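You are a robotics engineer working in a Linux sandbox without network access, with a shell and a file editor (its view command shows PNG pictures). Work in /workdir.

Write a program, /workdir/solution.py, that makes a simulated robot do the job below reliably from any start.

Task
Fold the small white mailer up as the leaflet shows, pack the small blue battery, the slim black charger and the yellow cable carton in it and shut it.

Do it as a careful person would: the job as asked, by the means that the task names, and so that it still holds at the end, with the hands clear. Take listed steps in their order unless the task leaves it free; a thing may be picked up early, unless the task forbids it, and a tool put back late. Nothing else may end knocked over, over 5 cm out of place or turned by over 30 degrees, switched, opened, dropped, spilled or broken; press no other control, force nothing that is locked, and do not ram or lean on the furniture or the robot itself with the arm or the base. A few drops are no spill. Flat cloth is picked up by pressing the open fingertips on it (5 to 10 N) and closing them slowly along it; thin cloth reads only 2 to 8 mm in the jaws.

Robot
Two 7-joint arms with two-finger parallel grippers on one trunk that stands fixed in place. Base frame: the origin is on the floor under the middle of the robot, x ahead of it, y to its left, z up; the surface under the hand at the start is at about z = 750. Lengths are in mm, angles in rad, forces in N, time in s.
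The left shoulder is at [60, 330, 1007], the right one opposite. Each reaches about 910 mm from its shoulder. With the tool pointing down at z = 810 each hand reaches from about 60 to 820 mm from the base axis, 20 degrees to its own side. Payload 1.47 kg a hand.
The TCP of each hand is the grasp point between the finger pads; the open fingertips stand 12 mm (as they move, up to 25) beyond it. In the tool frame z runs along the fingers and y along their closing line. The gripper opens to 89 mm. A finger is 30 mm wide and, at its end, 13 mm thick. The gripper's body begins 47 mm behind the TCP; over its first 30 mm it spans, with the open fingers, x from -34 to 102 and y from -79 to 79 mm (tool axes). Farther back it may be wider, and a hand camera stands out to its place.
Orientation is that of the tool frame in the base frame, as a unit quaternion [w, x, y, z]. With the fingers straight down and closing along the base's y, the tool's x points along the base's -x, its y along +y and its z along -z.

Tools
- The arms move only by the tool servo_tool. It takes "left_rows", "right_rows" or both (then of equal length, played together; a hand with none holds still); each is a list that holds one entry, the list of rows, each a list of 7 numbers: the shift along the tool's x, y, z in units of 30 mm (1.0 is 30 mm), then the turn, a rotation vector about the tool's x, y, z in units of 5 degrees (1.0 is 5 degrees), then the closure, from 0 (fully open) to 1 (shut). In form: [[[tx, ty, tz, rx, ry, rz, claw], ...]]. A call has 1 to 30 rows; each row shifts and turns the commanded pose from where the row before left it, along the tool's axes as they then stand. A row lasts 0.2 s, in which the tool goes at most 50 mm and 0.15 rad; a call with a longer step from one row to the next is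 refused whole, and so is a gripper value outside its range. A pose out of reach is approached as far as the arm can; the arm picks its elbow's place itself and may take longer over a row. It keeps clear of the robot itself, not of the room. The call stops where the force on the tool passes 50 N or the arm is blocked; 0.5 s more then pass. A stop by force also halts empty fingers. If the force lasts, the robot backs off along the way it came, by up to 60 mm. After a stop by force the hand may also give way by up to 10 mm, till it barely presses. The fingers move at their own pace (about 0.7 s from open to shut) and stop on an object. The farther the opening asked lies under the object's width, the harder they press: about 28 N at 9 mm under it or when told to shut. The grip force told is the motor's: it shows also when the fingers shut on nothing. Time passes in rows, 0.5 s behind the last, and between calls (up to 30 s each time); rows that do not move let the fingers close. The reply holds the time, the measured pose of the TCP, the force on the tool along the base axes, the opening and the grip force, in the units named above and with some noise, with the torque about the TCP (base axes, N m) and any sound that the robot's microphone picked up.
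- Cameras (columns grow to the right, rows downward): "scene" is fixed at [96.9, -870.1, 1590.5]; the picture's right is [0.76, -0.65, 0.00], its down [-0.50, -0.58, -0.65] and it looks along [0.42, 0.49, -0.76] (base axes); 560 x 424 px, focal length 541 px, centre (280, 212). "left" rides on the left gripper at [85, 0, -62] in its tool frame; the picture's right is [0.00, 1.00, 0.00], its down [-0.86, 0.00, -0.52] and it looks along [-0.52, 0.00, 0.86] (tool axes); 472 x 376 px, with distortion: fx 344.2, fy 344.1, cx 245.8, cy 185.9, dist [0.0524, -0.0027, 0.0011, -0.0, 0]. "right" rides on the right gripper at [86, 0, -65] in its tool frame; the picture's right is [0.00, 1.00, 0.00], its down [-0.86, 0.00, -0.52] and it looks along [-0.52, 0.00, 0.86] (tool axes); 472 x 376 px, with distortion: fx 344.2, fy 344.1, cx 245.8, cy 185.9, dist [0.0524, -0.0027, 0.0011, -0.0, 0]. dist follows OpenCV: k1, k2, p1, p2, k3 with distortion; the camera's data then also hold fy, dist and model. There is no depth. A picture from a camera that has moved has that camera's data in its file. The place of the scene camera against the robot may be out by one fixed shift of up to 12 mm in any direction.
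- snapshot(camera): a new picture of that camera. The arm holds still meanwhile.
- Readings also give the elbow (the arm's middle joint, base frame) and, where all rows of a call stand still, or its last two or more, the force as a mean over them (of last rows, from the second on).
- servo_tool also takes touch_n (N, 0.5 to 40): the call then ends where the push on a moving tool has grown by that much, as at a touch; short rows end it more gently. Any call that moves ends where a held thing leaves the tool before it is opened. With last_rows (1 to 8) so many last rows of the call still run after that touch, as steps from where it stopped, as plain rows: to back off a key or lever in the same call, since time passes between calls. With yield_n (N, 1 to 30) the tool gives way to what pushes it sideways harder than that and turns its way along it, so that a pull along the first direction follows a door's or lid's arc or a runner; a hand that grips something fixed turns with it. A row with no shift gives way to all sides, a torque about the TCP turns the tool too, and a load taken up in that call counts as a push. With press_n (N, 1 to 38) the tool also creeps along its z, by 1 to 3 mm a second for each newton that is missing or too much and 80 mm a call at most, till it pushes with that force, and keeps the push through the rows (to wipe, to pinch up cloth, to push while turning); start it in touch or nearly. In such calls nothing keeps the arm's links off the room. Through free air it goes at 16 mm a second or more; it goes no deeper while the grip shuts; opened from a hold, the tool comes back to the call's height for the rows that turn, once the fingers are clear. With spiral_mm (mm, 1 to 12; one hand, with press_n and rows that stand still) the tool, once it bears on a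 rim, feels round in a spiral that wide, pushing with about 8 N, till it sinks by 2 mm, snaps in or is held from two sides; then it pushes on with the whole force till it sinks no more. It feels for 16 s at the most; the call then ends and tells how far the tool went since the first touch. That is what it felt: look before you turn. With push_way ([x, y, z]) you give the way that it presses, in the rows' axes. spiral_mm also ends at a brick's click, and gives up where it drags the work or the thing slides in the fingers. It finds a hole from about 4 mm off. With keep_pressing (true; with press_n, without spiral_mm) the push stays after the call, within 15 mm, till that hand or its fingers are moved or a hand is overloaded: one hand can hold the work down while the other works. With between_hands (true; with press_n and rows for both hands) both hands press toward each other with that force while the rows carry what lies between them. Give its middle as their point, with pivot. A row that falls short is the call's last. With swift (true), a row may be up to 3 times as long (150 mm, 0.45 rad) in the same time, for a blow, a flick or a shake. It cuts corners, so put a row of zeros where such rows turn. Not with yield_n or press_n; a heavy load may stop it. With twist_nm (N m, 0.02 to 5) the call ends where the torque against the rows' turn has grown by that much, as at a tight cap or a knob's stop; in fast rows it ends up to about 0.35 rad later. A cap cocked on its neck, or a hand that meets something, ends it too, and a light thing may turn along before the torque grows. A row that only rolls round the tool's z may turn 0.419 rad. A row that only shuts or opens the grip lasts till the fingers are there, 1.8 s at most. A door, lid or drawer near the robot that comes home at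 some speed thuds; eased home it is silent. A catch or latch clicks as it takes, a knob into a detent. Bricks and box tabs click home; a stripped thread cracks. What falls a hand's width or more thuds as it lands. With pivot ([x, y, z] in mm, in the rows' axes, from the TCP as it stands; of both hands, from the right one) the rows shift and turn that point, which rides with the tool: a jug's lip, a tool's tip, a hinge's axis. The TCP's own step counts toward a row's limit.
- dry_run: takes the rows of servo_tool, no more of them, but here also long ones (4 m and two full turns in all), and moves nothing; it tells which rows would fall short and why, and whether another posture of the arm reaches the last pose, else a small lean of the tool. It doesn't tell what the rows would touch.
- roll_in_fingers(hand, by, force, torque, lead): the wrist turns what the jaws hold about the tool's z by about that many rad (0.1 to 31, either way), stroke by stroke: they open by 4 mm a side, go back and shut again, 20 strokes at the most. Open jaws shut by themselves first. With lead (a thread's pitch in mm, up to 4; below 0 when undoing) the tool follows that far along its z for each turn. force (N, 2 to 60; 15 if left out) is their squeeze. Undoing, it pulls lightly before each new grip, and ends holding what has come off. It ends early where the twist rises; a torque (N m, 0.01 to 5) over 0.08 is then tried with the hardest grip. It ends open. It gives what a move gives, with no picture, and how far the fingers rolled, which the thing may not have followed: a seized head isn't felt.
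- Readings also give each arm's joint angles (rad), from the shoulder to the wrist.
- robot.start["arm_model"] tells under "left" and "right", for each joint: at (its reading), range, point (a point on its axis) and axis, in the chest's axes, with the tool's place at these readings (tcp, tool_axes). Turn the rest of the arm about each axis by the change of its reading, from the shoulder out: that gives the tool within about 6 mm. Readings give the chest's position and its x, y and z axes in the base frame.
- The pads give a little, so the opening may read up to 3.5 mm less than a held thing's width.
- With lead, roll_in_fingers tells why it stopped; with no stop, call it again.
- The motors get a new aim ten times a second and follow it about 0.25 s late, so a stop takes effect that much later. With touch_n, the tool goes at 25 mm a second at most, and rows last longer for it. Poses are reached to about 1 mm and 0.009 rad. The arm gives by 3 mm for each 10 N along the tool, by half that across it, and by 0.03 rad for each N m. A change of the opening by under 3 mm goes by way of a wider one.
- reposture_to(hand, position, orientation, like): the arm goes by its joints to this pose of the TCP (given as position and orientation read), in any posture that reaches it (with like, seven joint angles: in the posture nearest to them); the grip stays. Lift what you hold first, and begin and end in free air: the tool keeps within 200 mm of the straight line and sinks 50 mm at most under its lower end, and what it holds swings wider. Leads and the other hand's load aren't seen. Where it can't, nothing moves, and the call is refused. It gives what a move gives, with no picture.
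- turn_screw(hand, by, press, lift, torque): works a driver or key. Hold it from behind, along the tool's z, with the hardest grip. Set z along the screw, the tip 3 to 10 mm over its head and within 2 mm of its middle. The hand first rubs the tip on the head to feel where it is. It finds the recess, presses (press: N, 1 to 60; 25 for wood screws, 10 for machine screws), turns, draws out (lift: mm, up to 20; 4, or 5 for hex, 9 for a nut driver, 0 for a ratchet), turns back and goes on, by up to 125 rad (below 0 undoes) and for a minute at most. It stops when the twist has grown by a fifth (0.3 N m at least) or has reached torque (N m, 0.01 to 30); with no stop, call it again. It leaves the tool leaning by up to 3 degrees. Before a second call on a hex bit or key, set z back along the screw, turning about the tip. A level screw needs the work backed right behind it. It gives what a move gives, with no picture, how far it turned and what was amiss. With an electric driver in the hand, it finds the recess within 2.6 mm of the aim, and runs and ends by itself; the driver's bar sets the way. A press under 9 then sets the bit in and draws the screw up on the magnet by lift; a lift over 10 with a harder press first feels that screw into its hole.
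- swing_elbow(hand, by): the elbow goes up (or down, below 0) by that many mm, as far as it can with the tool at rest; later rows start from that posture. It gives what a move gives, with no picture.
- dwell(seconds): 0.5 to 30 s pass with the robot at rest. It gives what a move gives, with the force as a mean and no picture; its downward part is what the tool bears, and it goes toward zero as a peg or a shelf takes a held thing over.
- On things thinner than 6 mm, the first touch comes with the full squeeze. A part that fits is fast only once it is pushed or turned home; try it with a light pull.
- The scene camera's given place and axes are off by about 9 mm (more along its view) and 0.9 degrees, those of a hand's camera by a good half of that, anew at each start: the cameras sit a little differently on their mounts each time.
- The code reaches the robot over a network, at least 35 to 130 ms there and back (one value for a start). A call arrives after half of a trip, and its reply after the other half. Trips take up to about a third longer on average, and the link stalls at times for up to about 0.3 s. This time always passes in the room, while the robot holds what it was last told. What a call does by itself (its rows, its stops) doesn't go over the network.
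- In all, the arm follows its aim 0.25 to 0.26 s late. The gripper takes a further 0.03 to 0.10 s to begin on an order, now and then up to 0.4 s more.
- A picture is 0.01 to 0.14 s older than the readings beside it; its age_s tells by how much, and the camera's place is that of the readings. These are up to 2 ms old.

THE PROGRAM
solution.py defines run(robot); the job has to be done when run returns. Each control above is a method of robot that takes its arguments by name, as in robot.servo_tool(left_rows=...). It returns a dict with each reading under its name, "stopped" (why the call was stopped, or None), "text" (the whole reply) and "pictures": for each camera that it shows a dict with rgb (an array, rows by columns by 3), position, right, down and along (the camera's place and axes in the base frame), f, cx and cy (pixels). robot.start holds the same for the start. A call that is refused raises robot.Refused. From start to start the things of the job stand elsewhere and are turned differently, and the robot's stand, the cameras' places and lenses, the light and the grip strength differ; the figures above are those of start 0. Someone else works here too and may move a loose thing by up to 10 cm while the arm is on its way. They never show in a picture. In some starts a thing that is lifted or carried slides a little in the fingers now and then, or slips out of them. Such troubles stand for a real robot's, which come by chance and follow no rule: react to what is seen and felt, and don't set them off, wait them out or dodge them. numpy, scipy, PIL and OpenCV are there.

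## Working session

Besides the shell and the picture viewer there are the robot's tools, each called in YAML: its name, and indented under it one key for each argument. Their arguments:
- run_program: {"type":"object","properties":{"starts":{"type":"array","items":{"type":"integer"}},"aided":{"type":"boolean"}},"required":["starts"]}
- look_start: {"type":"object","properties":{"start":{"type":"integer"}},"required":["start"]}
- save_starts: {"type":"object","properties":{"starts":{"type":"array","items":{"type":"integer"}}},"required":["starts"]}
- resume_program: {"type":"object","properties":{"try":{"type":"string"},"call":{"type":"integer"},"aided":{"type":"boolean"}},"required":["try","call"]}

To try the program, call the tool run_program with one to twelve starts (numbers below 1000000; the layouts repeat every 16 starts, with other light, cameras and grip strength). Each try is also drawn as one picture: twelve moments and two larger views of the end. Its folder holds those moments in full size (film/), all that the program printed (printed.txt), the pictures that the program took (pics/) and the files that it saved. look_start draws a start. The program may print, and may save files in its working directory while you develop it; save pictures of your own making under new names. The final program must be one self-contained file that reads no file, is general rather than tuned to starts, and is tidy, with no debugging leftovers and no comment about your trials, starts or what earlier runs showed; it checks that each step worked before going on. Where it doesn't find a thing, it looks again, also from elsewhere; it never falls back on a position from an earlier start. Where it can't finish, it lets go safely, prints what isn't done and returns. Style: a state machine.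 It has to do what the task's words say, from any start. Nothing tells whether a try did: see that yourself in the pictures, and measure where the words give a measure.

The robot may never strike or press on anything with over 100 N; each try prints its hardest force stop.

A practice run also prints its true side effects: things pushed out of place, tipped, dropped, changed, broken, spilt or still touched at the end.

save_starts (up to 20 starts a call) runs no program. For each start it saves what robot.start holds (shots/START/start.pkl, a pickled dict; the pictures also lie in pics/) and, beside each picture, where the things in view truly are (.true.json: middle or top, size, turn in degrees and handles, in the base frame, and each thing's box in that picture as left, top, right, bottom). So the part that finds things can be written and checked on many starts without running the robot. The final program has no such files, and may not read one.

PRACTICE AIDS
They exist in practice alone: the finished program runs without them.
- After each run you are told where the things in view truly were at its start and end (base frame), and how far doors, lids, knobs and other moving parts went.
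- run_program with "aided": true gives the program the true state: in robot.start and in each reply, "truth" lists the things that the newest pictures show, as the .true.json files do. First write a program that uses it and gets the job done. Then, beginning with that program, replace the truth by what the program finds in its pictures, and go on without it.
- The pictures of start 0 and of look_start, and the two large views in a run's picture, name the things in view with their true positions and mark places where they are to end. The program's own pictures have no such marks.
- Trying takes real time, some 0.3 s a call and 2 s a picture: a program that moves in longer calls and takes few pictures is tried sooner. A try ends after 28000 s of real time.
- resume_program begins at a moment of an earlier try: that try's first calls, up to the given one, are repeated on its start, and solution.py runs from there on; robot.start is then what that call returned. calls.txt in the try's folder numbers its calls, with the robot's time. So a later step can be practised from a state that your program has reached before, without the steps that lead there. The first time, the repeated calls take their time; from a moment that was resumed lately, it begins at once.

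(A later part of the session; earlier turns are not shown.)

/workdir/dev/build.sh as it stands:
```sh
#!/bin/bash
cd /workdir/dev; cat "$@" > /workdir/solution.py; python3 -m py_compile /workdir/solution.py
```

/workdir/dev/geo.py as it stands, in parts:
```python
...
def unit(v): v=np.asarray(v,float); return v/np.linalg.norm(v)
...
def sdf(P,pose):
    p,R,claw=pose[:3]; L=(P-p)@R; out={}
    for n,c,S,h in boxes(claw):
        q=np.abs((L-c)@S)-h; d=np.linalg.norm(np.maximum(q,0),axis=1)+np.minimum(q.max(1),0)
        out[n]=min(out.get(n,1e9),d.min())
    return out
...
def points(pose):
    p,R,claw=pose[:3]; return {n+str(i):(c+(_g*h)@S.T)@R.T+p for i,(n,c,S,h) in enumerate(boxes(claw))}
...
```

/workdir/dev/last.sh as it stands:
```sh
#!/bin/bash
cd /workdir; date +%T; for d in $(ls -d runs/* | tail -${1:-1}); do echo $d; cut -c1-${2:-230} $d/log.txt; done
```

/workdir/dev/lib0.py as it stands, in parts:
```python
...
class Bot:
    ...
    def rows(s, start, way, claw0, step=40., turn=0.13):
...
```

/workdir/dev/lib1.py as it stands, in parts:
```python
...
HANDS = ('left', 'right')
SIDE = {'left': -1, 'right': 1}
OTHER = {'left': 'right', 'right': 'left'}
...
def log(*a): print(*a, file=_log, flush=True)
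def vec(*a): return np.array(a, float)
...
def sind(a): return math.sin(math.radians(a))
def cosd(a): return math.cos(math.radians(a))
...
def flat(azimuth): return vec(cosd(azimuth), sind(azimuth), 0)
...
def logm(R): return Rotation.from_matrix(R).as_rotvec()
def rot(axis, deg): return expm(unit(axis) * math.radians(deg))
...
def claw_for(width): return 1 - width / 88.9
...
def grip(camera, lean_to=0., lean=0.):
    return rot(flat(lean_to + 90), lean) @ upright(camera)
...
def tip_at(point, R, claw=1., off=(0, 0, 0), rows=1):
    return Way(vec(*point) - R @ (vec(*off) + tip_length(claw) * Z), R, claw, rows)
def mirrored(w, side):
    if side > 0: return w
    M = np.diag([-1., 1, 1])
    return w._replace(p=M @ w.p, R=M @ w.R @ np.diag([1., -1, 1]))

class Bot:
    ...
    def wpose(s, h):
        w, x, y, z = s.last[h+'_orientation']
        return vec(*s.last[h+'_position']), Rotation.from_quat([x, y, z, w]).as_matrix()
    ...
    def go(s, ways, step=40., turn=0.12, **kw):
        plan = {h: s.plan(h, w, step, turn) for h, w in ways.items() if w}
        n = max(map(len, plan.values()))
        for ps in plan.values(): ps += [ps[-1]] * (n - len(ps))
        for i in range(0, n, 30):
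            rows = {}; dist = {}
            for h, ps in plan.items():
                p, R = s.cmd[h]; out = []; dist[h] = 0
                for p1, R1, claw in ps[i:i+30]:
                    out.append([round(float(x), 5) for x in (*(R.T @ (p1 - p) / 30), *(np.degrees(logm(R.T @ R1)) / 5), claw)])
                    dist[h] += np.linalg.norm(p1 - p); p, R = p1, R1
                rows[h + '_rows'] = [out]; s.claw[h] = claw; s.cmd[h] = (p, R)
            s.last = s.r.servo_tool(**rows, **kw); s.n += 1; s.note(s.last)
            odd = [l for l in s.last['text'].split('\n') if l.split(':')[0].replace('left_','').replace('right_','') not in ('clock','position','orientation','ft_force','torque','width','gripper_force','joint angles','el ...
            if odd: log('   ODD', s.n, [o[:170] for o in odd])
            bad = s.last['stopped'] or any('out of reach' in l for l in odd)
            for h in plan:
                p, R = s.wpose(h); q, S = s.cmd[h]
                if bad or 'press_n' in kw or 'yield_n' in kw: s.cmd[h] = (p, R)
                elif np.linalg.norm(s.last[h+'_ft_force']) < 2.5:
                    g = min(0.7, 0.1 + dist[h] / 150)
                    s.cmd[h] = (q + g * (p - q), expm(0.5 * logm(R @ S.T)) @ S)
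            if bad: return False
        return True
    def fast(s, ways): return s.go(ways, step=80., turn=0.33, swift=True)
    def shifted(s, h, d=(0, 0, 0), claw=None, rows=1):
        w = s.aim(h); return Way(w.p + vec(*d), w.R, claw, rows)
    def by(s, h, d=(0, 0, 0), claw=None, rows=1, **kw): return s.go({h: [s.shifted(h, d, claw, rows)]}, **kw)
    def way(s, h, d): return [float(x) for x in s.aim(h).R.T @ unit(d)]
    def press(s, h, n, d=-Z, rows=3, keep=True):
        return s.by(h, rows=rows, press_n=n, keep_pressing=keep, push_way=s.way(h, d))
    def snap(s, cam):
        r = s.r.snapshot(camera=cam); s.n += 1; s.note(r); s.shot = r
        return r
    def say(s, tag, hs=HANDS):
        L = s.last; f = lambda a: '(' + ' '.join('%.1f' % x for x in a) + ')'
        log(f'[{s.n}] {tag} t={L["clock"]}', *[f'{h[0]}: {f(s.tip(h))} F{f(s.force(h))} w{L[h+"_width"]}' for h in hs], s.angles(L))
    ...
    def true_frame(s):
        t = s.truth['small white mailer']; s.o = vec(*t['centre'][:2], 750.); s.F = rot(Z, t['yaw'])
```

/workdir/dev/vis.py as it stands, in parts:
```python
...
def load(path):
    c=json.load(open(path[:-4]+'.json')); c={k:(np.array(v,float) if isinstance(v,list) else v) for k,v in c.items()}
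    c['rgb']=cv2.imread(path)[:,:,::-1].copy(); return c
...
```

```bash
cd /workdir; dev/last.sh
```

```text
08:25:26
runs/013_start8
[3] touch t=7.0 r: (34.2 -74.3 1.7) F(0.4 -0.5 1.2) w88.7  M=[0. 0. 1.] y-89 t0
[4] press t=8.2 r: (33.7 -72.5 0.9) F(4.6 -4.9 18.6) w89.6  M=[0. 0. 1.] y-89 t0
[5]   (-1.5, 77.5, -34.3) t=9.6 r: (33.3 -74.4 1.6) F(3.9 -6.7 24.9) w83.1  M=[-1. -1.  1.] y-89 t0
[6]   (7, 74, -27.7) t=10.7 r: (33.0 -70.5 5.2) F(2.8 -8.2 24.1) w81.4 fw=7 low=1 M=[-1.  3.  1.] y-89 t0
   ODD 7 ['stopped in row 3 (right hand): the held thing left the tool; the commanded pose is now the measured one']
[7]   (19, 70.8, -29.3) t=12.3 r: (40.1 -70.7 -2.5) F(0.3 -1.9 2.4) w72.8 fw=3 M=[ 4. -6.  2.] y-89 t0
[8]   (31, 67.5, -31) t=13.5 r: (34.1 -69.3 -2.5) F(5.1 -3.1 20.8) w69.5 fw=3 row=1 M=[-0. -6.  1.] y-90 t0
   ODD 10 ['stopped in row 2 (right hand): the force on the tool passed its limit at 50 N (the readings are from after the stop); the commanded pose is now the measured one']
[10] open t=14.5 r: (30.9 -70.3 4.9) F(0.6 -3.3 8.2) w85.3 fw=3 M=[-2. -1.  1.] y-90 t0
[11] free t=16.1 r: (36.4 -78.6 8.1) F(0.2 0.3 -0.3) w88.4 fw=3 M=[-2. -1.  1.] y-90 t0
```

```bash
cd /workdir; cat runs/013_start8/calls.txt | cut -c1-200; ls runs/013_start8/film runs/013_start8/pics; python3 - <<'E'
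import cv2,glob,numpy as np
fs=sorted(glob.glob('/workdir/runs/013_start8/film/*.png'))
print(cv2.imread(fs[0]).shape)
E
```

```text
1 3.8 s servo_tool
2 5.0 s servo_tool
3 7.0 s servo_tool
4 8.2 s servo_tool
5 9.6 s servo_tool
6 10.7 s servo_tool
7 12.3 s servo_tool
8 13.5 s servo_tool
9 13.6 s snapshot
10 14.5 s servo_tool
11 16.1 s servo_tool
12 16.2 s snapshot
runs/013_start8/film:
00_0s.png
01_0s.png
02_5s.png
03_5s.png
04_11s.png
05_11s.png
06_14s.png
07_14s.png
08_16s.png
09_16s.png
10_16s.png
11_16s.png

runs/013_start8/pics:
000_left.json
000_left.png
000_right.json
000_right.png
000_scene.json
000_scene.png
011_scene.json
011_scene.png
014_scene.json
014_scene.png
(400, 640, 3)
```

View /workdir/runs/013_start8/film.png

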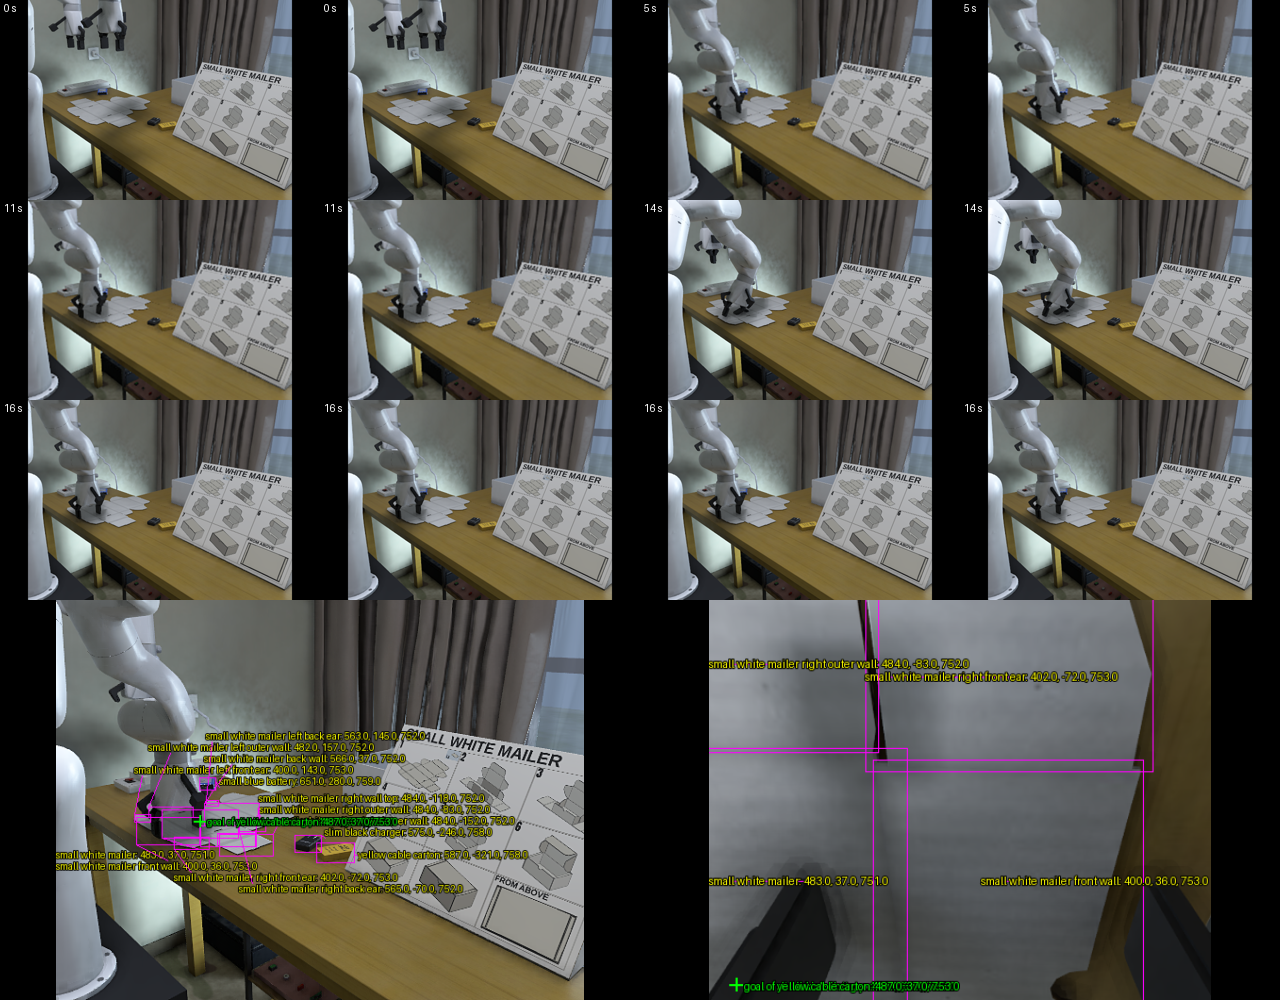

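```bash
cd /workdir; python3 - <<'E'
import cv2,glob,numpy as np
fs=['runs/013_start8/film/%s.png'%n for n in('03_5s','05_11s','07_14s')]
ims=[cv2.resize(cv2.imread(f)[150:290,90:270],None,fx=3,fy=3,interpolation=cv2.INTER_CUBIC) for f in fs]
cv2.imwrite('pics/a.png',np.hstack(ims))
E
```

```text
(no output)
```

View /workdir/pics/a.png

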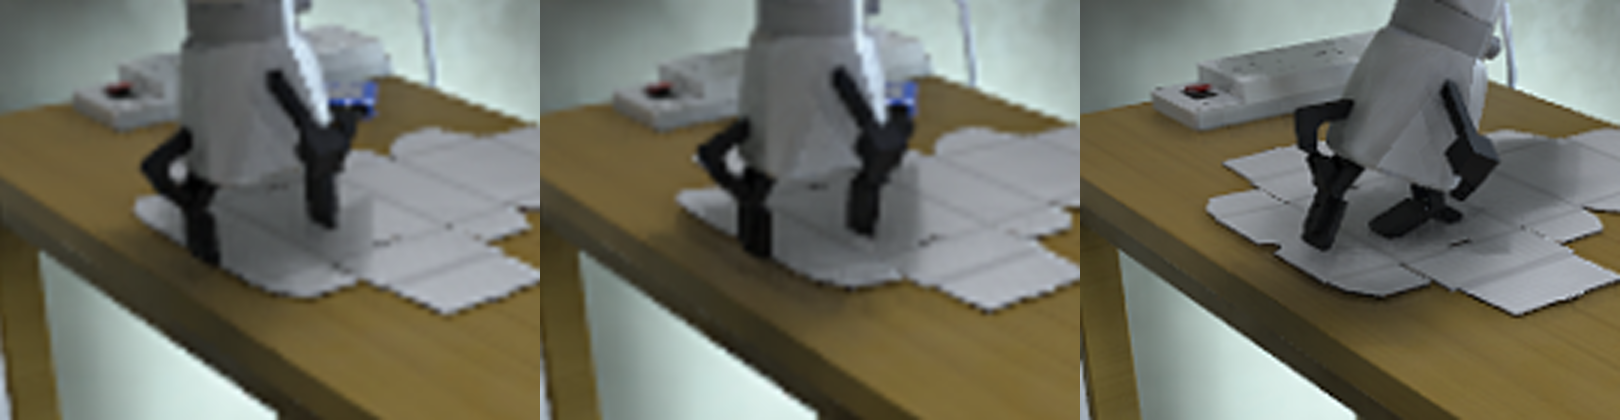

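```bash
cd /workdir
cat > dev/e7.py <<'E'
def arc(a): return vec(0, 62.7 * (1 - cosd(a)), 62.7 * sind(a))
def run(robot):
    b = Bot(robot); b.true_frame()
    lift = 'right'; hold = OTHER[lift]; side = SIDE[lift]
    m = lambda w: mirrored(w, side)
    RH = grip(180, 180, 25); P = grip(0)
    b.fast({hold: [m(tip_at((20, 20, 70), RH))], lift: [m(tip_at((28, -128, 70), P))]}); b.say('over')
    b.go({hold: [m(tip_at((20, 20, 14), RH))], lift: [m(tip_at((28, -127, 5), P))]})
    b.by(hold, (0, 0, -12), step=2, touch_n=3); b.say('touch', [hold])
    b.press(hold, 25); b.say('press', [hold])
    for N in (13, 17):
        b.go({lift: [m(tip_at((28, -127, 30), P)), m(tip_at((28, -127, 4), P))]})
        b.by(lift, (0, 0, -10), step=1.5, touch_n=2); b.say('table', [lift])
        b.by(lift, (0, 10, 0), step=1.2, touch_n=4); b.say('edge')
        w = b.way(lift, (0, cosd(25), -sind(25)))
        b.by(lift, rows=3, press_n=N, keep_pressing=True, push_way=w); b.say('push')
        b.go({lift: [b.shifted(lift, arc(a)) for a in (3, 8, 14, 21, 28, 35, 42, 49, 56, 63, 70)]}, press_n=N, keep_pressing=True, push_way=w); b.say(f'N{N} up')
        b.by(lift, (0, -25, 15), rows=2); b.say('off', [lift])
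        b.true_frame()
        if b.truth['small white mailer front wall']['now'] > 25: break
    b.fast({hold: [b.shifted(hold, (0, 0, 40)), m(tip_at((-230, 0, 150), RH))], lift: [b.shifted(lift, (0, 0, 20), 0., 3)]})
    h = lift
    def jaw(w, z, tilt=0, rows=1, u=55):
        R = rot(-X, tilt); t = tip_at((u, -51.6 - (w - 2.8) / 2 if w else -51.6, z), P, claw_for(w), rows=rows); c = vec(0, -51.6, 1.4)
        return m(t._replace(p=c + R @ (t.p - c), R=R @ t.R))
    b.go({h: [jaw(65, 90), jaw(65, 12)]}); b.say('straddle', [h])
    b.go({h: [jaw(w, 10) for w in (55, 45, 35, 25, 15, 7, 0, 0, 0)]}); b.say('pinch', [h])
    b.snap('scene')
    for t in (8, 16, 22):
        b.go({h: [jaw(0, 10, t, 2)]}); b.say(f'tilt {t}', [h])
        b.go({h: [jaw(0, 10, 0, 3)]}); b.say('back', [h])
        b.by(h, claw=claw_for(40), rows=3); b.say('open', [h])
        b.by(h, claw=1., rows=3)
    b.by(h, claw=claw_for(12), rows=2)
    b.by(h, (0, 0, -15), step=2, touch_n=3); b.say('deep', [h])
    b.by(h, claw=1., rows=3); b.say('deep shut', [h])
    b.by(h, (0, 0, 40), rows=3); b.say('lifted', [h])
    b.snap('scene')
    b.by(h, (0, 0, -40), rows=3); b.say('down', [h])
E
dev/build.sh lib1.py e7.py
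```

```text
(no output)
```

run_program:
  starts: [8]
  aided: true

```text
start 8: the program ran to its end; ended at 51 s after 38 calls; force stops 0; side effects: none; picture: runs/014_start8/film.png
truly, at the start (base frame, mm): small white mailer middle [484.0, 35.0, 751.0], turned -89.0 degrees; small blue battery middle [651.0, 280.0, 759.0], turned -34.0 degrees; small white mailer inside top [488.0, 35.0, 753.0], turned -89.0 degrees; slim black charger middle [575.0, -246.0, 758.0], turned 107.0 degrees; yellow cable carton middle [587.0, -321.0, 758.0], turned -111.0 degrees; small white mailer left front ear middle [401.0, 141.0, 751.0], turned to -0.0 degrees (shut 90.0, open 0.0); small white mailer left outer wall middle [482.0, 155.0, 751.0], turned to -0.0 degrees (shut 90.0, open 0.0); small white mailer left wall top middle [482.0, 190.0, 751.0], turned to -0.0 degrees (shut 90.0, open 0.0); small white mailer left inner wall middle [481.0, 224.0, 751.0], turned to 0.0 degrees (shut 90.0, open 0.0); small white mailer front wall middle [401.0, 34.0, 751.0], turned to 0.0 degrees (shut 90.0, open 0.0); small white mailer left back ear middle [564.0, 143.0, 751.0], turned to 0.0 degrees (shut 90.0, open 0.0); small white mailer right inner wall middle [486.0, -154.0, 751.0], turned to 0.0 degrees (shut 90.0, open 0.0); small white mailer right wall top middle [485.0, -120.0, 751.0], turned to -0.0 degrees (shut 90.0, open 0.0); small white mailer back wall middle [567.0, 36.0, 751.0], turned to -0.0 degrees (shut 90.0, open 0.0); small white mailer right front ear middle [403.0, -74.0, 751.0], turned to -0.0 degrees (shut 90.0, open 0.0); small white mailer right outer wall middle [485.0, -85.0, 751.0], turned to -0.0 degrees (shut 90.0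, open 0.0)
truly, at the end (base frame, mm): small white mailer middle [486.0, 34.0, 752.0], turned -89.0 degrees; small blue battery middle [651.0, 280.0, 759.0], turned -34.0 degrees; small white mailer inside top [490.0, 34.0, 753.0], turned -89.0 degrees; slim black charger middle [575.0, -246.0, 758.0], turned 107.0 degrees; yellow cable carton middle [587.0, -321.0, 758.0], turned -111.0 degrees; small white mailer right front ear middle [406.0, -75.0, 752.0], turned to 0.0 degrees (shut 90.0, open 0.0); small white mailer front wall middle [403.0, 33.0, 752.0], turned to 0.0 degrees (shut 90.0, open 0.0); small white mailer right outer wall middle [488.0, -86.0, 752.0], turned to 0.0 degrees (shut 90.0, open 0.0); small white mailer right wall top middle [488.0, -121.0, 752.0], turned to -0.0 degrees (shut 90.0, open 0.0); small white mailer right back ear middle [569.0, -73.0, 752.0], turned to 0.0 degrees (shut 90.0, open 0.0); small white mailer right inner wall middle [489.0, -155.0, 752.0], turned to -0.0 degrees (shut 90.0, open 0.0); small white mailer back wall middle [569.0, 35.0, 752.0], turned to 0.0 degrees (shut 90.0, open 0.0); small white mailer left inner wall middle [483.0, 222.0, 752.0], turned to -0.0 degrees (shut 90.0, open 0.0); small white mailer left front ear middle [403.0, 140.0, 752.0], turned to 0.0 degrees (shut 90.0, open 0.0); small white mailer left wall top middle [484.0, 189.0, 752.0], turned to -0.0 degrees (shut 90.0, open 0.0); small white mailer left outer wall middle [484.0, 154.0, 752.0], turned to 0.0 degrees (shut 90.0, open 0.0)
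truly, parts that move: small white mailer left front ear turns from 90 (shut) to 0 (open) degrees: -0 at the start, -0 to -0 on the way, 0 at the end; small white mailer left outer wall turns from 90 (shut) to 0 (open) degrees: -0 at the start, -0 to -0 on the way, 0 at the end; small white mailer left wall top turns from 90 (shut) to 0 (open) degrees: -0 at the start, -0 to -0 on the way, -0 at the end; small white mailer left inner wall turns from 90 (shut) to 0 (open) degrees: 0 at the start, 0 to 0 on the way, -0 at the end; small white mailer front wall turns from 90 (shut) to 0 (open) degrees: 0 at the start, 0 to 0 on the way, 0 at the end; small white mailer left back ear turns from 90 (shut) to 0 (open) degrees: 0 at the start, 0 to 0 on the way, 0 at the end; small white mailer right inner wall turns from 90 (shut) to 0 (open) degrees: 0 at the start, 0 to 0 on the way, -0 at the end; small white mailer right wall top turns from 90 (shut) to 0 (open) degrees: -0 at the start, -0 to -0 on the way, -0 at the end
```

```bash
cd /workdir; dev/last.sh
```

```text
08:31:47
runs/014_start8
[1] over t=3.6 l: (21.1 18.6 70.3) F(-0.2 0.4 0.6) w0.0 r: (26.3 -127.8 70.2) F(-0.2 -0.4 -0.8) w0.0  M=[0. 0. 1.] y-89 t0
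[3] touch t=6.0 l: (18.6 20.4 9.2) F(0.3 1.2 0.4) w0.0  M=[0. 0. 1.] y-89 t0
[4] press t=7.1 l: (19.8 22.2 8.7) F(-3.2 -5.7 17.0) w0.0  M=[1. 1. 1.] y-89 t0
[6] table t=10.4 r: (28.5 -129.2 0.1) F(0.0 0.1 -0.8) w0.0  M=[1. 2. 1.] y-89 t0
[7] edge t=11.5 l: (20.1 23.2 8.7) F(-5.0 -7.7 25.2) w0.0 r: (29.0 -128.7 0.0) F(0.1 0.3 0.6) w0.0  M=[2. 2. 1.] y-89 t0
[8] push t=12.7 l: (20.2 23.3 8.7) F(-4.3 -7.3 24.7) w0.0 r: (27.1 -122.6 0.0) F(1.0 -4.2 6.7) w0.0  M=[2. 2. 1.] y-89 t0
   ODD 9 ["right hand out of reach, approached as far as the arm can: row 2 (row 2: the arm would meet the robot's body; short by 2.0 mm and 0.0 rad)"]
[9] N13 up t=14.1 l: (20.2 23.3 8.7) F(-4.7 -8.0 25.4) w0.0 r: (27.4 -118.6 2.9) F(-0.6 -1.1 3.5) w0.0  M=[2. 2. 1.] y-89 t0
[10] off t=15.1 r: (29.3 -142.8 16.4) F(0.4 -1.2 -0.8) w0.0  M=[2. 2. 1.] y-89 t0
[12] table t=17.3 r: (26.5 -126.1 0.1) F(0.0 0.8 -0.2) w0.0  M=[0. 0. 1.] y-89 t0
[13] edge t=18.3 l: (18.2 21.6 8.5) F(-3.7 -7.0 24.7) w0.0 r: (28.5 -125.2 0.6) F(-0.6 -0.6 -0.2) w0.0  M=[0. 0. 1.] y-89 t0
[14] push t=19.5 l: (18.2 21.7 8.5) F(-3.1 -5.3 23.6) w0.0 r: (26.2 -118.8 1.5) F(1.8 -6.4 10.7) w0.0  M=[0. 0. 1.] y-89 t0
   ODD 15 ["right hand out of reach, approached as far as the arm can: row 2 (row 2: the arm would meet the robot's body; short by 2.0 mm and 0.0 rad)"]
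[15] N17 up t=20.9 l: (18.3 22.0 8.5) F(-3.4 -6.1 24.7) w0.0 r: (26.6 -115.2 2.9) F(0.4 -2.3 2.8) w0.0  M=[0. 1. 1.] y-89 t0
[16] off t=22.0 r: (27.6 -136.3 16.2) F(0.2 -0.6 1.0) w0.0  M=[0. 1. 1.] y-89 t0
[18] straddle t=25.3 r: (55.3 -83.7 12.4) F(-0.1 0.1 -1.4) w64.7  M=[-1. -1.  2.] y-89 t0
[19] pinch t=27.7 r: (55.6 -49.6 10.2) F(0.2 0.2 0.1) w0.2  M=[-1. -1.  2.] y-89 t0
[21] tilt 8 t=28.8 r: (55.4 -48.9 9.5) F(0.1 0.1 1.3) w0.2  M=[-1. -1.  2.] y-89 t0
[22] back t=29.9 r: (55.2 -49.5 10.3) F(0.3 -0.1 -0.9) w0.2  M=[-1. -1.  2.] y-89 t0
[23] open t=31.5 r: (54.9 -49.7 10.4) F(0.2 -0.2 -0.1) w39.9  M=[-1. -1.  2.] y-89 t0
[25] tilt 16 t=34.3 r: (54.9 -47.1 9.2) F(-0.2 0.2 -0.5) w0.1  M=[-1. -1.  2.] y-89 t0
[26] back t=35.5 r: (56.5 -49.9 9.7) F(0.5 -0.5 -0.4) w0.1  M=[-1. -1.  2.] y-89 t0
[27] open t=37.0 r: (55.4 -51.0 9.4) F(-0.0 0.1 -0.0) w39.8  M=[-1. -1.  2.] y-89 t0
[29] tilt 22 t=40.0 r: (55.5 -49.1 8.6) F(-0.9 -0.4 -0.5) w0.3  M=[-1. -1.  2.] y-89 t0
[30] back t=41.6 r: (55.5 -52.1 8.2) F(0.7 0.5 0.3) w0.3  M=[-1. -1.  2.] y-89 t0
[31] open t=43.2 r: (55.6 -52.2 8.4) F(0.1 -0.1 -0.1) w40.1  M=[-1. -1.  2.] y-89 t0
[34] deep t=47.4 r: (56.0 -51.8 3.0) F(-0.5 0.4 0.3) w12.0  M=[-1. -1.  2.] y-89 t0
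[35] deep shut t=48.8 r: (56.3 -51.6 3.8) F(-0.1 0.1 0.3) w0.0  M=[-1. -1.  2.] y-89 t0
[36] lifted t=50.0 r: (55.9 -49.9 44.0) F(-0.1 0.1 -0.5) w0.0  M=[-1. -1.  2.] y-89 t0
[38] down t=51.3 r: (55.0 -49.0 4.6) F(-1.3 0.1 -0.8) w0.0  M=[-1. -1.  2.] y-89 t0
```

```bash
cd /workdir; cat >> dev/lib1.py <<'E'
    def dry(s, ways, step=40., turn=0.12):
        plan = {h: s.plan(h, w, step, turn) for h, w in ways.items() if w}
        n = max(map(len, plan.values())); rows = {}
        for h, ps in plan.items():
            ps += [ps[-1]] * (n - len(ps)); p, R = s.cmd[h]; out = []
            for p1, R1, claw in ps:
                out.append([round(float(x), 5) for x in (*(R.T @ (p1 - p) / 30), *(np.degrees(logm(R.T @ R1)) / 5), claw)]); p, R = p1, R1
            rows[h + '_rows'] = [out]
        return s.r.dry_run(**rows), plan
E
cat > dev/e8.py <<'E'
def run(robot):
    b = Bot(robot); b.o = vec(430, 20, 750); b.F = rot(Z, -90); out = []
    rng = np.random.default_rng(0)
    first = True
    for la, lt, ll, lc in ((180, 180, 0, 1), (180, 180, 25, 1), (90, 180, 20, 0), (260, 180, 10, 1)):
        L = tip_at((-40, 0, 80), grip(la, lt, ll), lc)
        b.fast({'left': [L], 'right': [tip_at((220, 0, 120), grip(90))]})
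        for k in range(40):
            R = grip(rng.choice([0, 45, 90, 135, 180, 225, 270]), rng.uniform(-90, 90), rng.choice([0, 0, 15, 30])); c = float(rng.choice([0, 1]))
            d = flat(rng.uniform(-100, 100)); e = vec(-40, 0, rng.uniform(70, 150))
            ways = [tip_at(e + vec(280, 0, 0), R, c), tip_at(e + d * 200 + vec(80, 0, 0), R, c), tip_at(e + d * 200, R, c), tip_at(e + d * 20, R, c, rows=20)]
            try: r, plan = b.dry({'right': ways}, step=400, turn=0.8)
            except Exception as ex: log('refused', ex); continue
            if first or k < 2: log(r); first = False
            out.append((b.wpose('left') + (lc,), plan['right'], r['text']))
    pickle.dump(out, open('dry.pkl', 'wb'))
E
dev/build.sh lib1.py e8.py
```

```text
(no output)
```

run_program:
  starts: [8]

```text
start 8: the program ran to its end; ended at 22 s after 164 calls; force stops 0; side effects: none; picture: runs/015_start8/film.png
truly, at the start (base frame, mm): small white mailer middle [484.0, 35.0, 751.0], turned -89.0 degrees; small blue battery middle [651.0, 280.0, 759.0], turned -34.0 degrees; small white mailer inside top [488.0, 35.0, 753.0], turned -89.0 degrees; slim black charger middle [575.0, -246.0, 758.0], turned 107.0 degrees; yellow cable carton middle [587.0, -321.0, 758.0], turned -111.0 degrees; small white mailer left front ear middle [401.0, 141.0, 751.0], turned to -0.0 degrees (shut 90.0, open 0.0); small white mailer left outer wall middle [482.0, 155.0, 751.0], turned to -0.0 degrees (shut 90.0, open 0.0); small white mailer left wall top middle [482.0, 190.0, 751.0], turned to -0.0 degrees (shut 90.0, open 0.0); small white mailer left inner wall middle [481.0, 224.0, 751.0], turned to 0.0 degrees (shut 90.0, open 0.0); small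 white mailer front wall middle [401.0, 34.0, 751.0], turned to 0.0 degrees (shut 90.0, open 0.0); small white mailer left back ear middle [564.0, 143.0, 751.0], turned to 0.0 degrees (shut 90.0, open 0.0); small white mailer right inner wall middle [486.0, -154.0, 751.0], turned to 0.0 degrees (shut 90.0, open 0.0); small white mailer right wall top middle [485.0, -120.0, 751.0], turned to -0.0 degrees (shut 90.0, open 0.0); small white mailer back wall middle [567.0, 36.0, 751.0], turned to -0.0 degrees (shut 90.0, open 0.0); small white mailer right front ear middle [403.0, -74.0, 751.0], turned to -0.0 degrees (shut 90.0, open 0.0); small white mailer right outer wall middle [485.0, -85.0, 751.0], turned to -0.0 degrees (shut 90.0, open 0.0)
truly, at the end (base frame, mm): small white mailer middle [484.0, 35.0, 751.0], turned -89.0 degrees; small blue battery middle [651.0, 280.0, 759.0], turned -34.0 degrees; small white mailer inside top [488.0, 35.0, 753.0], turned -89.0 degrees; slim black charger middle [575.0, -246.0, 758.0], turned 107.0 degrees; yellow cable carton middle [587.0, -321.0, 758.0], turned -111.0 degrees; small white mailer front wall middle [401.0, 34.0, 751.0], turned to 0.0 degrees (shut 90.0, open 0.0); small white mailer left front ear middle [401.0, 141.0, 751.0], turned to -0.0 degrees (shut 90.0, open 0.0); small white mailer left outer wall middle [482.0, 155.0, 751.0], turned to -0.0 degrees (shut 90.0, open 0.0); small white mailer right inner wall middle [486.0, -154.0, 751.0], turned to 0.0 degrees (shut 90.0, open 0.0); small white mailer left wall top middle [482.0, 190.0, 751.0], turned to -0.0 degrees (shut 90.0, open 0.0); small white mailer right wall top middle [485.0, -120.0, 751.0], turned to -0.0 degrees (shut 90.0, open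 0.0); small white mailer back wall middle [567.0, 36.0, 751.0], turned to -0.0 degrees (shut 90.0, open 0.0); small white mailer right front ear middle [403.0, -74.0, 751.0], turned to -0.0 degrees (shut 90.0, open 0.0); small white mailer left back ear middle [564.0, 143.0, 751.0], turned to 0.0 degrees (shut 90.0, open 0.0); small white mailer right outer wall middle [485.0, -85.0, 751.0], turned to -0.0 degrees (shut 90.0, open 0.0); small white mailer left inner wall middle [481.0, 224.0, 751.0], turned to 0.0 degrees (shut 90.0, open 0.0)
truly, parts that move: small white mailer left front ear turns from 90 (shut) to 0 (open) degrees: -0 at the start, -0 to -0 on the way, -0 at the end; small white mailer left outer wall turns from 90 (shut) to 0 (open) degrees: -0 at the start, -0 to -0 on the way, -0 at the end; small white mailer left wall top turns from 90 (shut) to 0 (open) degrees: -0 at the start, -0 to -0 on the way, -0 at the end; small white mailer left inner wall turns from 90 (shut) to 0 (open) degrees: 0 at the start, 0 to 0 on the way, 0 at the end; small white mailer front wall turns from 90 (shut) to 0 (open) degrees: 0 at the start, 0 to 0 on the way, 0 at the end; small white mailer left back ear turns from 90 (shut) to 0 (open) degrees: 0 at the start, 0 to 0 on the way, 0 at the end; small white mailer right inner wall turns from 90 (shut) to 0 (open) degrees: 0 at the start, 0 to 0 on the way, 0 at the end; small white mailer right wall top turns from 90 (shut) to 0 (open) degrees: -0 at the start, -0 to -0 on the way, -0 at the end
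```

```bash
cd /workdir; dev/last.sh 1 900 | head -8
```

```text
08:36:28
runs/015_start8
{'stopped': None, 'text': 'right hand would fall short: row 12, 13, 14, 15, 16, 17, 18, 19, 20, 21, 22, 23, 24, 25 (row 12: the arm would meet the other arm; short by 4.0 mm and 0.0 rad; no clear posture reaches the last pose from here)', 'right hand would fall short': 'row 12, 13, 14, 15, 16, 17, 18, 19, 20, 21, 22, 23, 24, 25 (row 12: the arm would meet the other arm; short by 4.0 mm and 0.0 rad; no clear posture reaches the last pose from here)', 'pictures': {}}
{'stopped': None, 'text': 'right hand would fall short: row 20, 21, 22, 23, 24 (row 20: the arm would meet the other arm; short by 9.0 mm and 0.0 rad; no clear posture reaches the last pose from here; it does with the tool turned by [0.367, 0.367, -0.07] rad about the base axes)', 'right hand would fall short': 'row 20, 21, 22, 23, 24 (row 20: the arm would meet the other arm; short by 9.0 mm and 0.0 rad; no clear posture reaches the last pose from here; it does with the tool turned by [0.367, 0.367, -0.07] rad about the base axes)', 'pictures': {}}
{'stopped': None, 'text': 'right hand would fall short: row 25 (row 25: the arm would meet the other arm; short by 12.0 mm and 0.0 rad; no clear posture reaches the last pose from here; it does with the tool turned by [0.157, 0.157, 0.122] rad about the base axes)', 'right hand would fall short': 'row 25 (row 25: the arm would meet the other arm; short by 12.0 mm and 0.0 rad; no clear posture reaches the last pose from here; it does with the tool turned by [0.157, 0.157, 0.122] rad about the base axes)', 'pictures': {}}
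{'stopped': None, 'text': 'every row is in reach', 'every row is in reach': '', 'pictures': {}}
{'stopped': None, 'text': 'every row is in reach', 'every row is in reach': '', 'pictures': {}}
{'stopped': None, 'text': 'right hand would fall short: row 12, 13, 14, 15, 16, 17, 18, 19, 20, 21, 22, 23 (row 12: the arm would meet the other arm; short by 6.0 mm and 0.0 rad; no clear posture reaches the last pose from here; it does with the tool turned by [0.367, 0.367, 0.0] rad about the base axes)', 'right hand would fall short': 'row 12, 13, 14, 15, 16, 17, 18, 19, 20, 21, 22, 23 (row 12: the arm would meet the other arm; short by 6.0 mm and 0.0 rad; no clear posture reaches the last pose from here; it does with the tool turned by [0.367, 0.367, 0.0] rad about the base axes)', 'pictures': {}}
```

```bash
cd /workdir; cat > /tmp/an.py <<'E'
import sys,pickle,re,collections; sys.path.insert(0,'/workdir/dev')
from geo import *
D=pickle.load(open('runs/015_start8/dry.pkl','rb')); C=collections.Counter(); res=[]
for L,ps,t in D:
    m=re.search(r'\(row (\d+): (.*?); short by ([\d.]+)',t)
    if not m: C['ok']+=1; continue
    C[m[2]]+=1
    k=int(m[1])-1
    if 'other arm' in m[2] and k>=len(ps)-20:
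        d=unit(ps[k][0]-ps[k-1][0]); P=(ps[k][0]-d*float(m[3]),)+ps[k][1:]
        best=min([(v,n+'>'+kk) for n,pts in points(P).items() for kk,v in sdf(pts,L).items()])
        res.append((round(best[0]),best[1],P[2],L[2]))
print(C)
for r in sorted(res): print(r,end=' ')
E
python3 /tmp/an.py; python3 - <<'E'
import cv2,glob,numpy as np
fs=sorted(glob.glob('/workdir/runs/014_start8/film/*.png')); print(fs)
cv2.imwrite('/workdir/pics/a.png',np.hstack([cv2.imread(f) for f in (fs[3],fs[4])]))
E
```

```text
Counter({'the arm would meet the other arm': 106, 'ok': 48, 'the arm is stretched': 5, "the arm would meet the robot's body": 1})
(-34, 'cam12>body', 1.0, 1) (-34, 'knuckle4>body', 1.0, 1) (-34, 'knuckle9>body', 1.0, 1) (-33, 'body10>body', 0.0, 1) (-33, 'cam12>body', 0.0, 0) (-33, 'cam12>body', 1.0, 0) (-33, 'cam12>body', 1.0, 1) (-33, 'knuckle4>body', 1.0, 1) (-33, 'knuckle9>body', 0.0, 1) (-33, 'knuckle9>body', 0.0, 1) (-33, 'xbox11>body', 0.0, 1) (-32, 'body10>body', 0.0, 0) (-32, 'cam12>body', 0.0, 1) (-31, 'body10>body', 1.0, 1) (-30, 'cam12>body', 1.0, 0) (-30, 'knuckle4>body', 1.0, 0) (-30, 'xbox11>body', 0.0, 1) (-29, 'body10>body', 1.0, 1) (-29, 'knuckle4>body', 1.0, 0) (-28, 'body10>body', 1.0, 0) (-28, 'knuckle9>body', 1.0, 0) (-27, 'body10>body', 1.0, 0) (-27, 'cam12>body', 0.0, 0) (-27, 'cam12>body', 0.0, 1) (-26, 'body10>body', 0.0, 0) (-26, 'body10>body', 0.0, 0) (-26, 'body10>body', 0.0, 1) (-26, 'cam12>body', 0.0, 1) (-26, 'cam12>body', 0.0, 1) (-26, 'cam12>body', 1.0, 1) (-25, 'knuckle9>body', 1.0, 1) (-24, 'body10>body', 0.0, 1) (-24, 'body10>body', 0.0, 1) (-24, 'cam12>body', 0.0, 1) (-24, 'cam12>body', 1.0, 0) (-24, 'cam12>body', 1.0, 1) (-24, 'knuckle4>body', 1.0, 1) (-23, 'cam12>body', 0.0, 1) (-23, 'cam12>body', 0.0, 1) (-23, 'cam12>body', 1.0, 1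) (-22, 'knuckle4>body', 0.0, 1) (-22, 'xbox11>body', 1.0, 1) (-21, 'body10>body', 1.0, 0) (-21, 'body10>body', 1.0, 0) (-21, 'cam12>body', 0.0, 0) (-21, 'knuckle9>body', 0.0, 1) (-21, 'knuckle9>body', 1.0, 1) (-21, 'xbox11>body', 1.0, 1) (-20, 'body10>body', 1.0, 0) (-20, 'cam12>body', 0.0, 0) (-20, 'xbox11>body', 1.0, 0) (-19, 'knuckle4>body', 1.0, 1) (-19, 'knuckle9>body', 1.0, 1) (-18, 'body10>body', 0.0, 1) (-18, 'knuckle4>body', 1.0, 1) (-18, 'xbox11>body', 1.0, 1) (-17, 'body10>body', 1.0, 1) (-17, 'xbox11>body', 0.0, 0) (-16, 'body10>body', 0.0, 0) (-16, 'body10>body', 0.0, 1) (-16, 'body10>body', 1.0, 1) (-15, 'knuckle4>body', 1.0, 1) (-14, 'cam12>body', 0.0, 1) (-14, 'knuckle9>body', 0.0, 1) (-13, 'pad-15>body', 0.0, 1) (-12, 'body10>body', 1.0, 1) (-11, 'cam12>wrist', 1.0, 1) (-11, 'heel8>xbox', 0.0, 1) (-11, 'knuckle9>xbox', 1.0, 1) (-11, 'xbox11>body', 1.0, 0) (-10, 'body10>body', 0.0, 1) (-10, 'cam12>xbox', 1.0, 1) (-10, 'cam12>xbox', 1.0, 1) (-10, 'knuckle4>xbox', 1.0, 1) (-10, 'knuckle9>xbox', 1.0, 1) (-9, 'cam12>wrist', 1.0, 0) (-9, 'knuckle9>wrist', 0.0, 0) (-9, 'wrist14>wrist', 1.0, 1) (-8, 'heel8>body', 0.0, 1) (-8, 'knuckle9>body', 0.0, 1) (-8, 'knuckle9>knuckle', 0.0, 1) (-8, 'xbox11>xbox', 0.0, 1) (-7, 'body10>xbox', 1.0, 1) (-7, 'xbox11>body', 1.0, 1) (-6, 'body10>wrist', 1.0, 1) (-6, 'cam12>body', 0.0, 1) (-6, 'heel8>body', 0.0, 1) (-5, 'body10>xbox', 1.0, 1) (-4, 'link7>xbox', 0.0, 1) (-4, 'xbox11>knuckle', 1.0, 1) (-2, 'body10>knuckle', 1.0, 1) (0, 'body10>body', 1.0, 1) (1, 'body10>body', 1.0, 1) (2, 'xbox11>wrist', 1.0, 1) (4, 'wrist14>xbox', 0.0, 1) (5, 'knuckle4>knuckle', 0.0, 1) (7, 'xbox11>body', 1.0, 0) (9, 'cam12>body', 1.0, 0) (11, 'xbox11>xbox', 1.0, 1) (15, 'body10>knuckle', 0.0, 1) (26, 'body10>knuckle', 1.0, 1) (28, 'cam12>body', 1.0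, 1) (29, 'heel3>knuckle', 0.0, 1) (29, 'knuckle4>knuckle', 1.0, 0) (32, 'knuckle9>knuckle', 0.0, 1) ['/workdir/runs/014_start8/film/00_0s.png', '/workdir/runs/014_start8/film/01_6s.png', '/workdir/runs/014_start8/film/02_12s.png', '/workdir/runs/014_start8/film/03_17s.png', '/workdir/runs/014_start8/film/04_24s.png', '/workdir/runs/014_start8/film/05_28s.png', '/workdir/runs/014_start8/film/06_33s.png', '/workdir/runs/014_start8/film/07_39s.png', '/workdir/runs/014_start8/film/08_45s.png', '/workdir/runs/014_start8/film/09_50s.png', '/workdir/runs/014_start8/film/10_50s.png', '/workdir/runs/014_start8/film/11_51s.png']
```

View /workdir/pics/a.png

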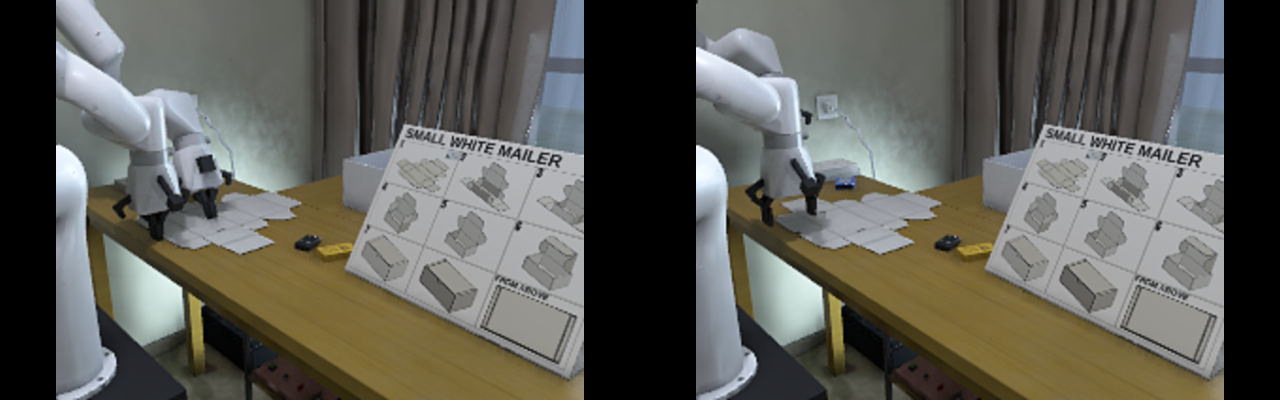

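```bash
cd /workdir; cat > /tmp/an.py <<'E'
import sys,pickle,re,collections; sys.path.insert(0,'/workdir/dev')
from geo import *
from scipy.optimize import minimize
D=pickle.load(open('runs/015_start8/dry.pkl','rb')); S=[]
for L,ps,t in D:
    m=re.search(r'\(row (\d+): (.*?); short by ([\d.]+)',t)
    if m and 'other arm' in m[2] and int(m[1])-1>=len(ps)-19:
        k=int(m[1])-1; S.append((L,ps[k-1],ps[k],float(m[3])))
print(len(S),[s[3] for s in S][:30])
for L,a,b,sh in S[::3]:
    rel=L[1].T@(a[0]-L[0]); z=L[1].T@a[1][:,2]; x=L[1].T@a[1][:,0]
    best=min([(v,n+'>'+kk) for n,pts in points(a).items() for kk,v in sdf(pts,L).items()])
    print(np.round(rel),np.round(z,1),np.round(x,1),a[2],L[2],round(best[0]),best[1])
E
python3 /tmp/an.py
```

```text
105 [4.0, 9.0, 5.0, 11.0, 3.0, 5.0, 11.0, 6.0, 7.0, 9.0, 9.0, 4.0, 12.0, 4.0, 11.0, 11.0, 10.0, 11.0, 8.0, 5.0, 11.0, 9.0, 5.0, 10.0, 9.0, 9.0, 3.0, 8.0, 7.0, 10.0]
[  14. -145.  -42.] [0.2 0.2 1. ] [ 0.7 -0.7 -0. ] 0.0 1 18 body10>knuckle
[-101.  -42.  -70.] [0. 0. 1.] [-1.  0. -0.] 1.0 1 0 xbox11>wrist
[-97. -51. -23.] [0. 0. 1.] [ 0.  1. -0.] 0.0 1 -9 knuckle9>body
[-28. 108.  17.] [0. 0. 1.] [ 1. -0.  0.] 0.0 1 -14 knuckle9>body
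[-56. -90. -64.] [0.2 0.2 1. ] [ 1.  -0.  -0.2] 1.0 1 -1 body10>body
[-109.   -7.  -50.] [ 0.  -0.3  1. ] [0.7 0.7 0.2] 1.0 1 -7 body10>xbox
[ 13. 165. -49.] [0. 0. 1.] [-1.  0. -0.] 0.0 1 5 knuckle4>knuckle
[  14. -189.  -35.] [0. 0. 1.] [ 1. -0.  0.] 0.0 1 29 heel3>knuckle
[-74. -80.  -9.] [0. 0. 1.] [-1.  0. -0.] 1.0 1 -9 wrist14>wrist
[-51. 109. -23.] [0. 0. 1.] [ 0.7 -0.7  0. ] 1.0 1 -25 cam12>body
[-109.  -46.  -12.] [0. 0. 1.] [ 1. -0.  0.] 0.0 1 -21 cam12>body
[-25.  79. -41.] [0.4 0.3 0.9] [ 0.9 -0.1 -0.4] 0.0 1 -23 body10>body
[ -10. -171.  -56.] [ 0.4 -0.   0.9] [ 0.6  0.7 -0.3] 1.0 1 29 cam12>body
[-36. -68. -38.] [0.5 0.2 0.8] [ 0.1 -1.   0.2] 0.0 1 -8 pad+10>knuckle
[-44. -13.  -8.] [ 0.4 -0.   0.9] [ 0.9 -0.  -0.4] 1.0 1 -33 cam12>body
[-10.  37.  19.] [ 0.4 -0.   0.9] [-0.6  0.7  0.3] 0.0 1 -33 xbox11>body
[-33. -53.  -5.] [ 0.4 -0.   0.9] [-0.9  0.   0.4] 1.0 1 -18 xbox11>body
[-155.   32.  -23.] [-0.  -0.3  0.9] [ 1. -0.  0.] 1.0 0 7 cam12>body
[ 51.  42. -40.] [-0.  -0.3  0.9] [0.  0.9 0.3] 0.0 0 -26 body10>body
[-54.  62. -47.] [-0.  -0.3  0.9] [-0.7 -0.7 -0.2] 1.0 0 -31 knuckle4>body
[ 34.  61. -27.] [-0.  -0.3  0.9] [-0.7 -0.7 -0.2] 0.0 0 -27 cam12>body
[-75.  63. -20.] [-0.5 -0.4  0.8] [ 0.  -0.9 -0.5] 0.0 0 -21 cam12>body
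[ 45.  54. -41.] [-0.  -0.3  0.9] [0.7 0.7 0.2] 0.0 0 -17 xbox11>body
[ 27.  86. -24.] [-0.  -0.3  0.9] [-0.  -0.9 -0.3] 1.0 0 -23 cam12>body
[100.  18. -60.] [-0.  -0.3  0.9] [ 0.7 -0.7 -0.2] 0.0 0 -7 knuckle9>wrist
[-66.  61. -48.] [-0.  -0.3  0.9] [0.7 0.7 0.2] 1.0 0 -27 knuckle9>body
[-40. -11.  -0.] [0.1 0.4 0.9] [-0.6  0.8 -0.3] 1.0 1 -34 knuckle9>body
[-34. -76. -23.] [0.  0.2 1. ] [-1.   0.2 -0. ] 0.0 1 -21 knuckle9>body
[  8. -79.   5.] [0.  0.2 1. ] [ 0.2  1.  -0.2] 0.0 1 -32 cam12>body
[-71. -44.  19.] [0.  0.2 1. ] [-0.6  0.8 -0.1] 0.0 1 -30 knuckle9>body
[ -3. -70.   4.] [0.  0.2 1. ] [-0.2 -1.   0.2] 1.0 1 -25 xbox11>body
[-101.   -8.    8.] [0.  0.2 1. ] [-0.6  0.8 -0.1] 1.0 1 -10 knuckle9>xbox
[  6. -89. -53.] [0.  0.2 1. ] [-1.   0.2 -0. ] 1.0 1 -25 knuckle9>body
[-110.  -28.  -42.] [0.  0.2 1. ] [-0.6  0.8 -0.1] 0.0 1 -11 heel8>xbox
[-20. -71. -44.] [-0.3  0.5  0.8] [-0.5  0.6 -0.6] 1.0 1 -10 cam12>wrist
```

```bash
cd /workdir; python3 - <<'E'
s=open('dev/lib1.py').read()
s=s.replace("if odd: log('   ODD', s.n, [o[:170] for o in odd])","if odd: log('   ODD', s.n, [o.replace('approached as far as the arm can', '')[:170] for o in odd], [np.round(s.last[h+'_joint angles'], 1).tolist() for h in HANDS] if 'reach' in str(odd) else '')")
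open('dev/lib1.py','w').write(s)
s=open('dev/e7.py').read()
a=s.index("    RH = grip"); e=s.index("    b.fast({hold: [b.shifted")
s=s[:a]+'''    RH = grip(180, 180, 25); P = grip(270)
    b.fast({hold: [m(tip_at((20, 20, 70), RH))], lift: [m(tip_at((28, -134, 70), P))]}); b.say('over')
    b.go({hold: [m(tip_at((20, 20, 14), RH))], lift: [m(tip_at((28, -134, 5), P))]})
    b.by(hold, (0, 0, -12), step=2, touch_n=3); b.say('touch', [hold])
    b.press(hold, 25); b.say('press', [hold])
    for N in (13, 17):
        if N > 13: b.go({lift: [m(tip_at((28, -134, 80), P)), m(tip_at((28, -134, 4), P))]})
        b.by(lift, (0, 0, -10), step=1.5, touch_n=2); b.say('table', [lift])
        b.by(lift, rows=5, press_n=N, keep_pressing=True, push_way=b.way(lift, Y)); b.say('push')
        for a0, angles, wa in ((0, (3, 8, 14, 21, 28), 10), (28, (35, 42, 49, 56, 63, 70), 45)):
            b.go({lift: [b.shifted(lift, arc(a) - arc(a0)) for a in angles]}, press_n=N, keep_pressing=True, push_way=b.way(lift, (0, cosd(wa), -sind(wa)))); b.say(f'N{N} up')
        b.by(lift, (0, -25, 15), rows=2); b.say('off', [lift])
        b.true_frame()
        if b.truth['small white mailer front wall']['now'] > 25: break
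    else: return
    P = grip(0)
'''+s[e:]
s=s.replace("lift: [b.shifted(lift, (0, 0, 20), 0., 3)]})","lift: [b.shifted(lift, (0, 0, 40), 1., 3)]})\n    b.fast({lift: [m(tip_at((55, -80, 100), P, .3))]})")
open('dev/e7.py','w').write(s)
E
dev/build.sh lib1.py e7.py
```

```text
(no output)
```

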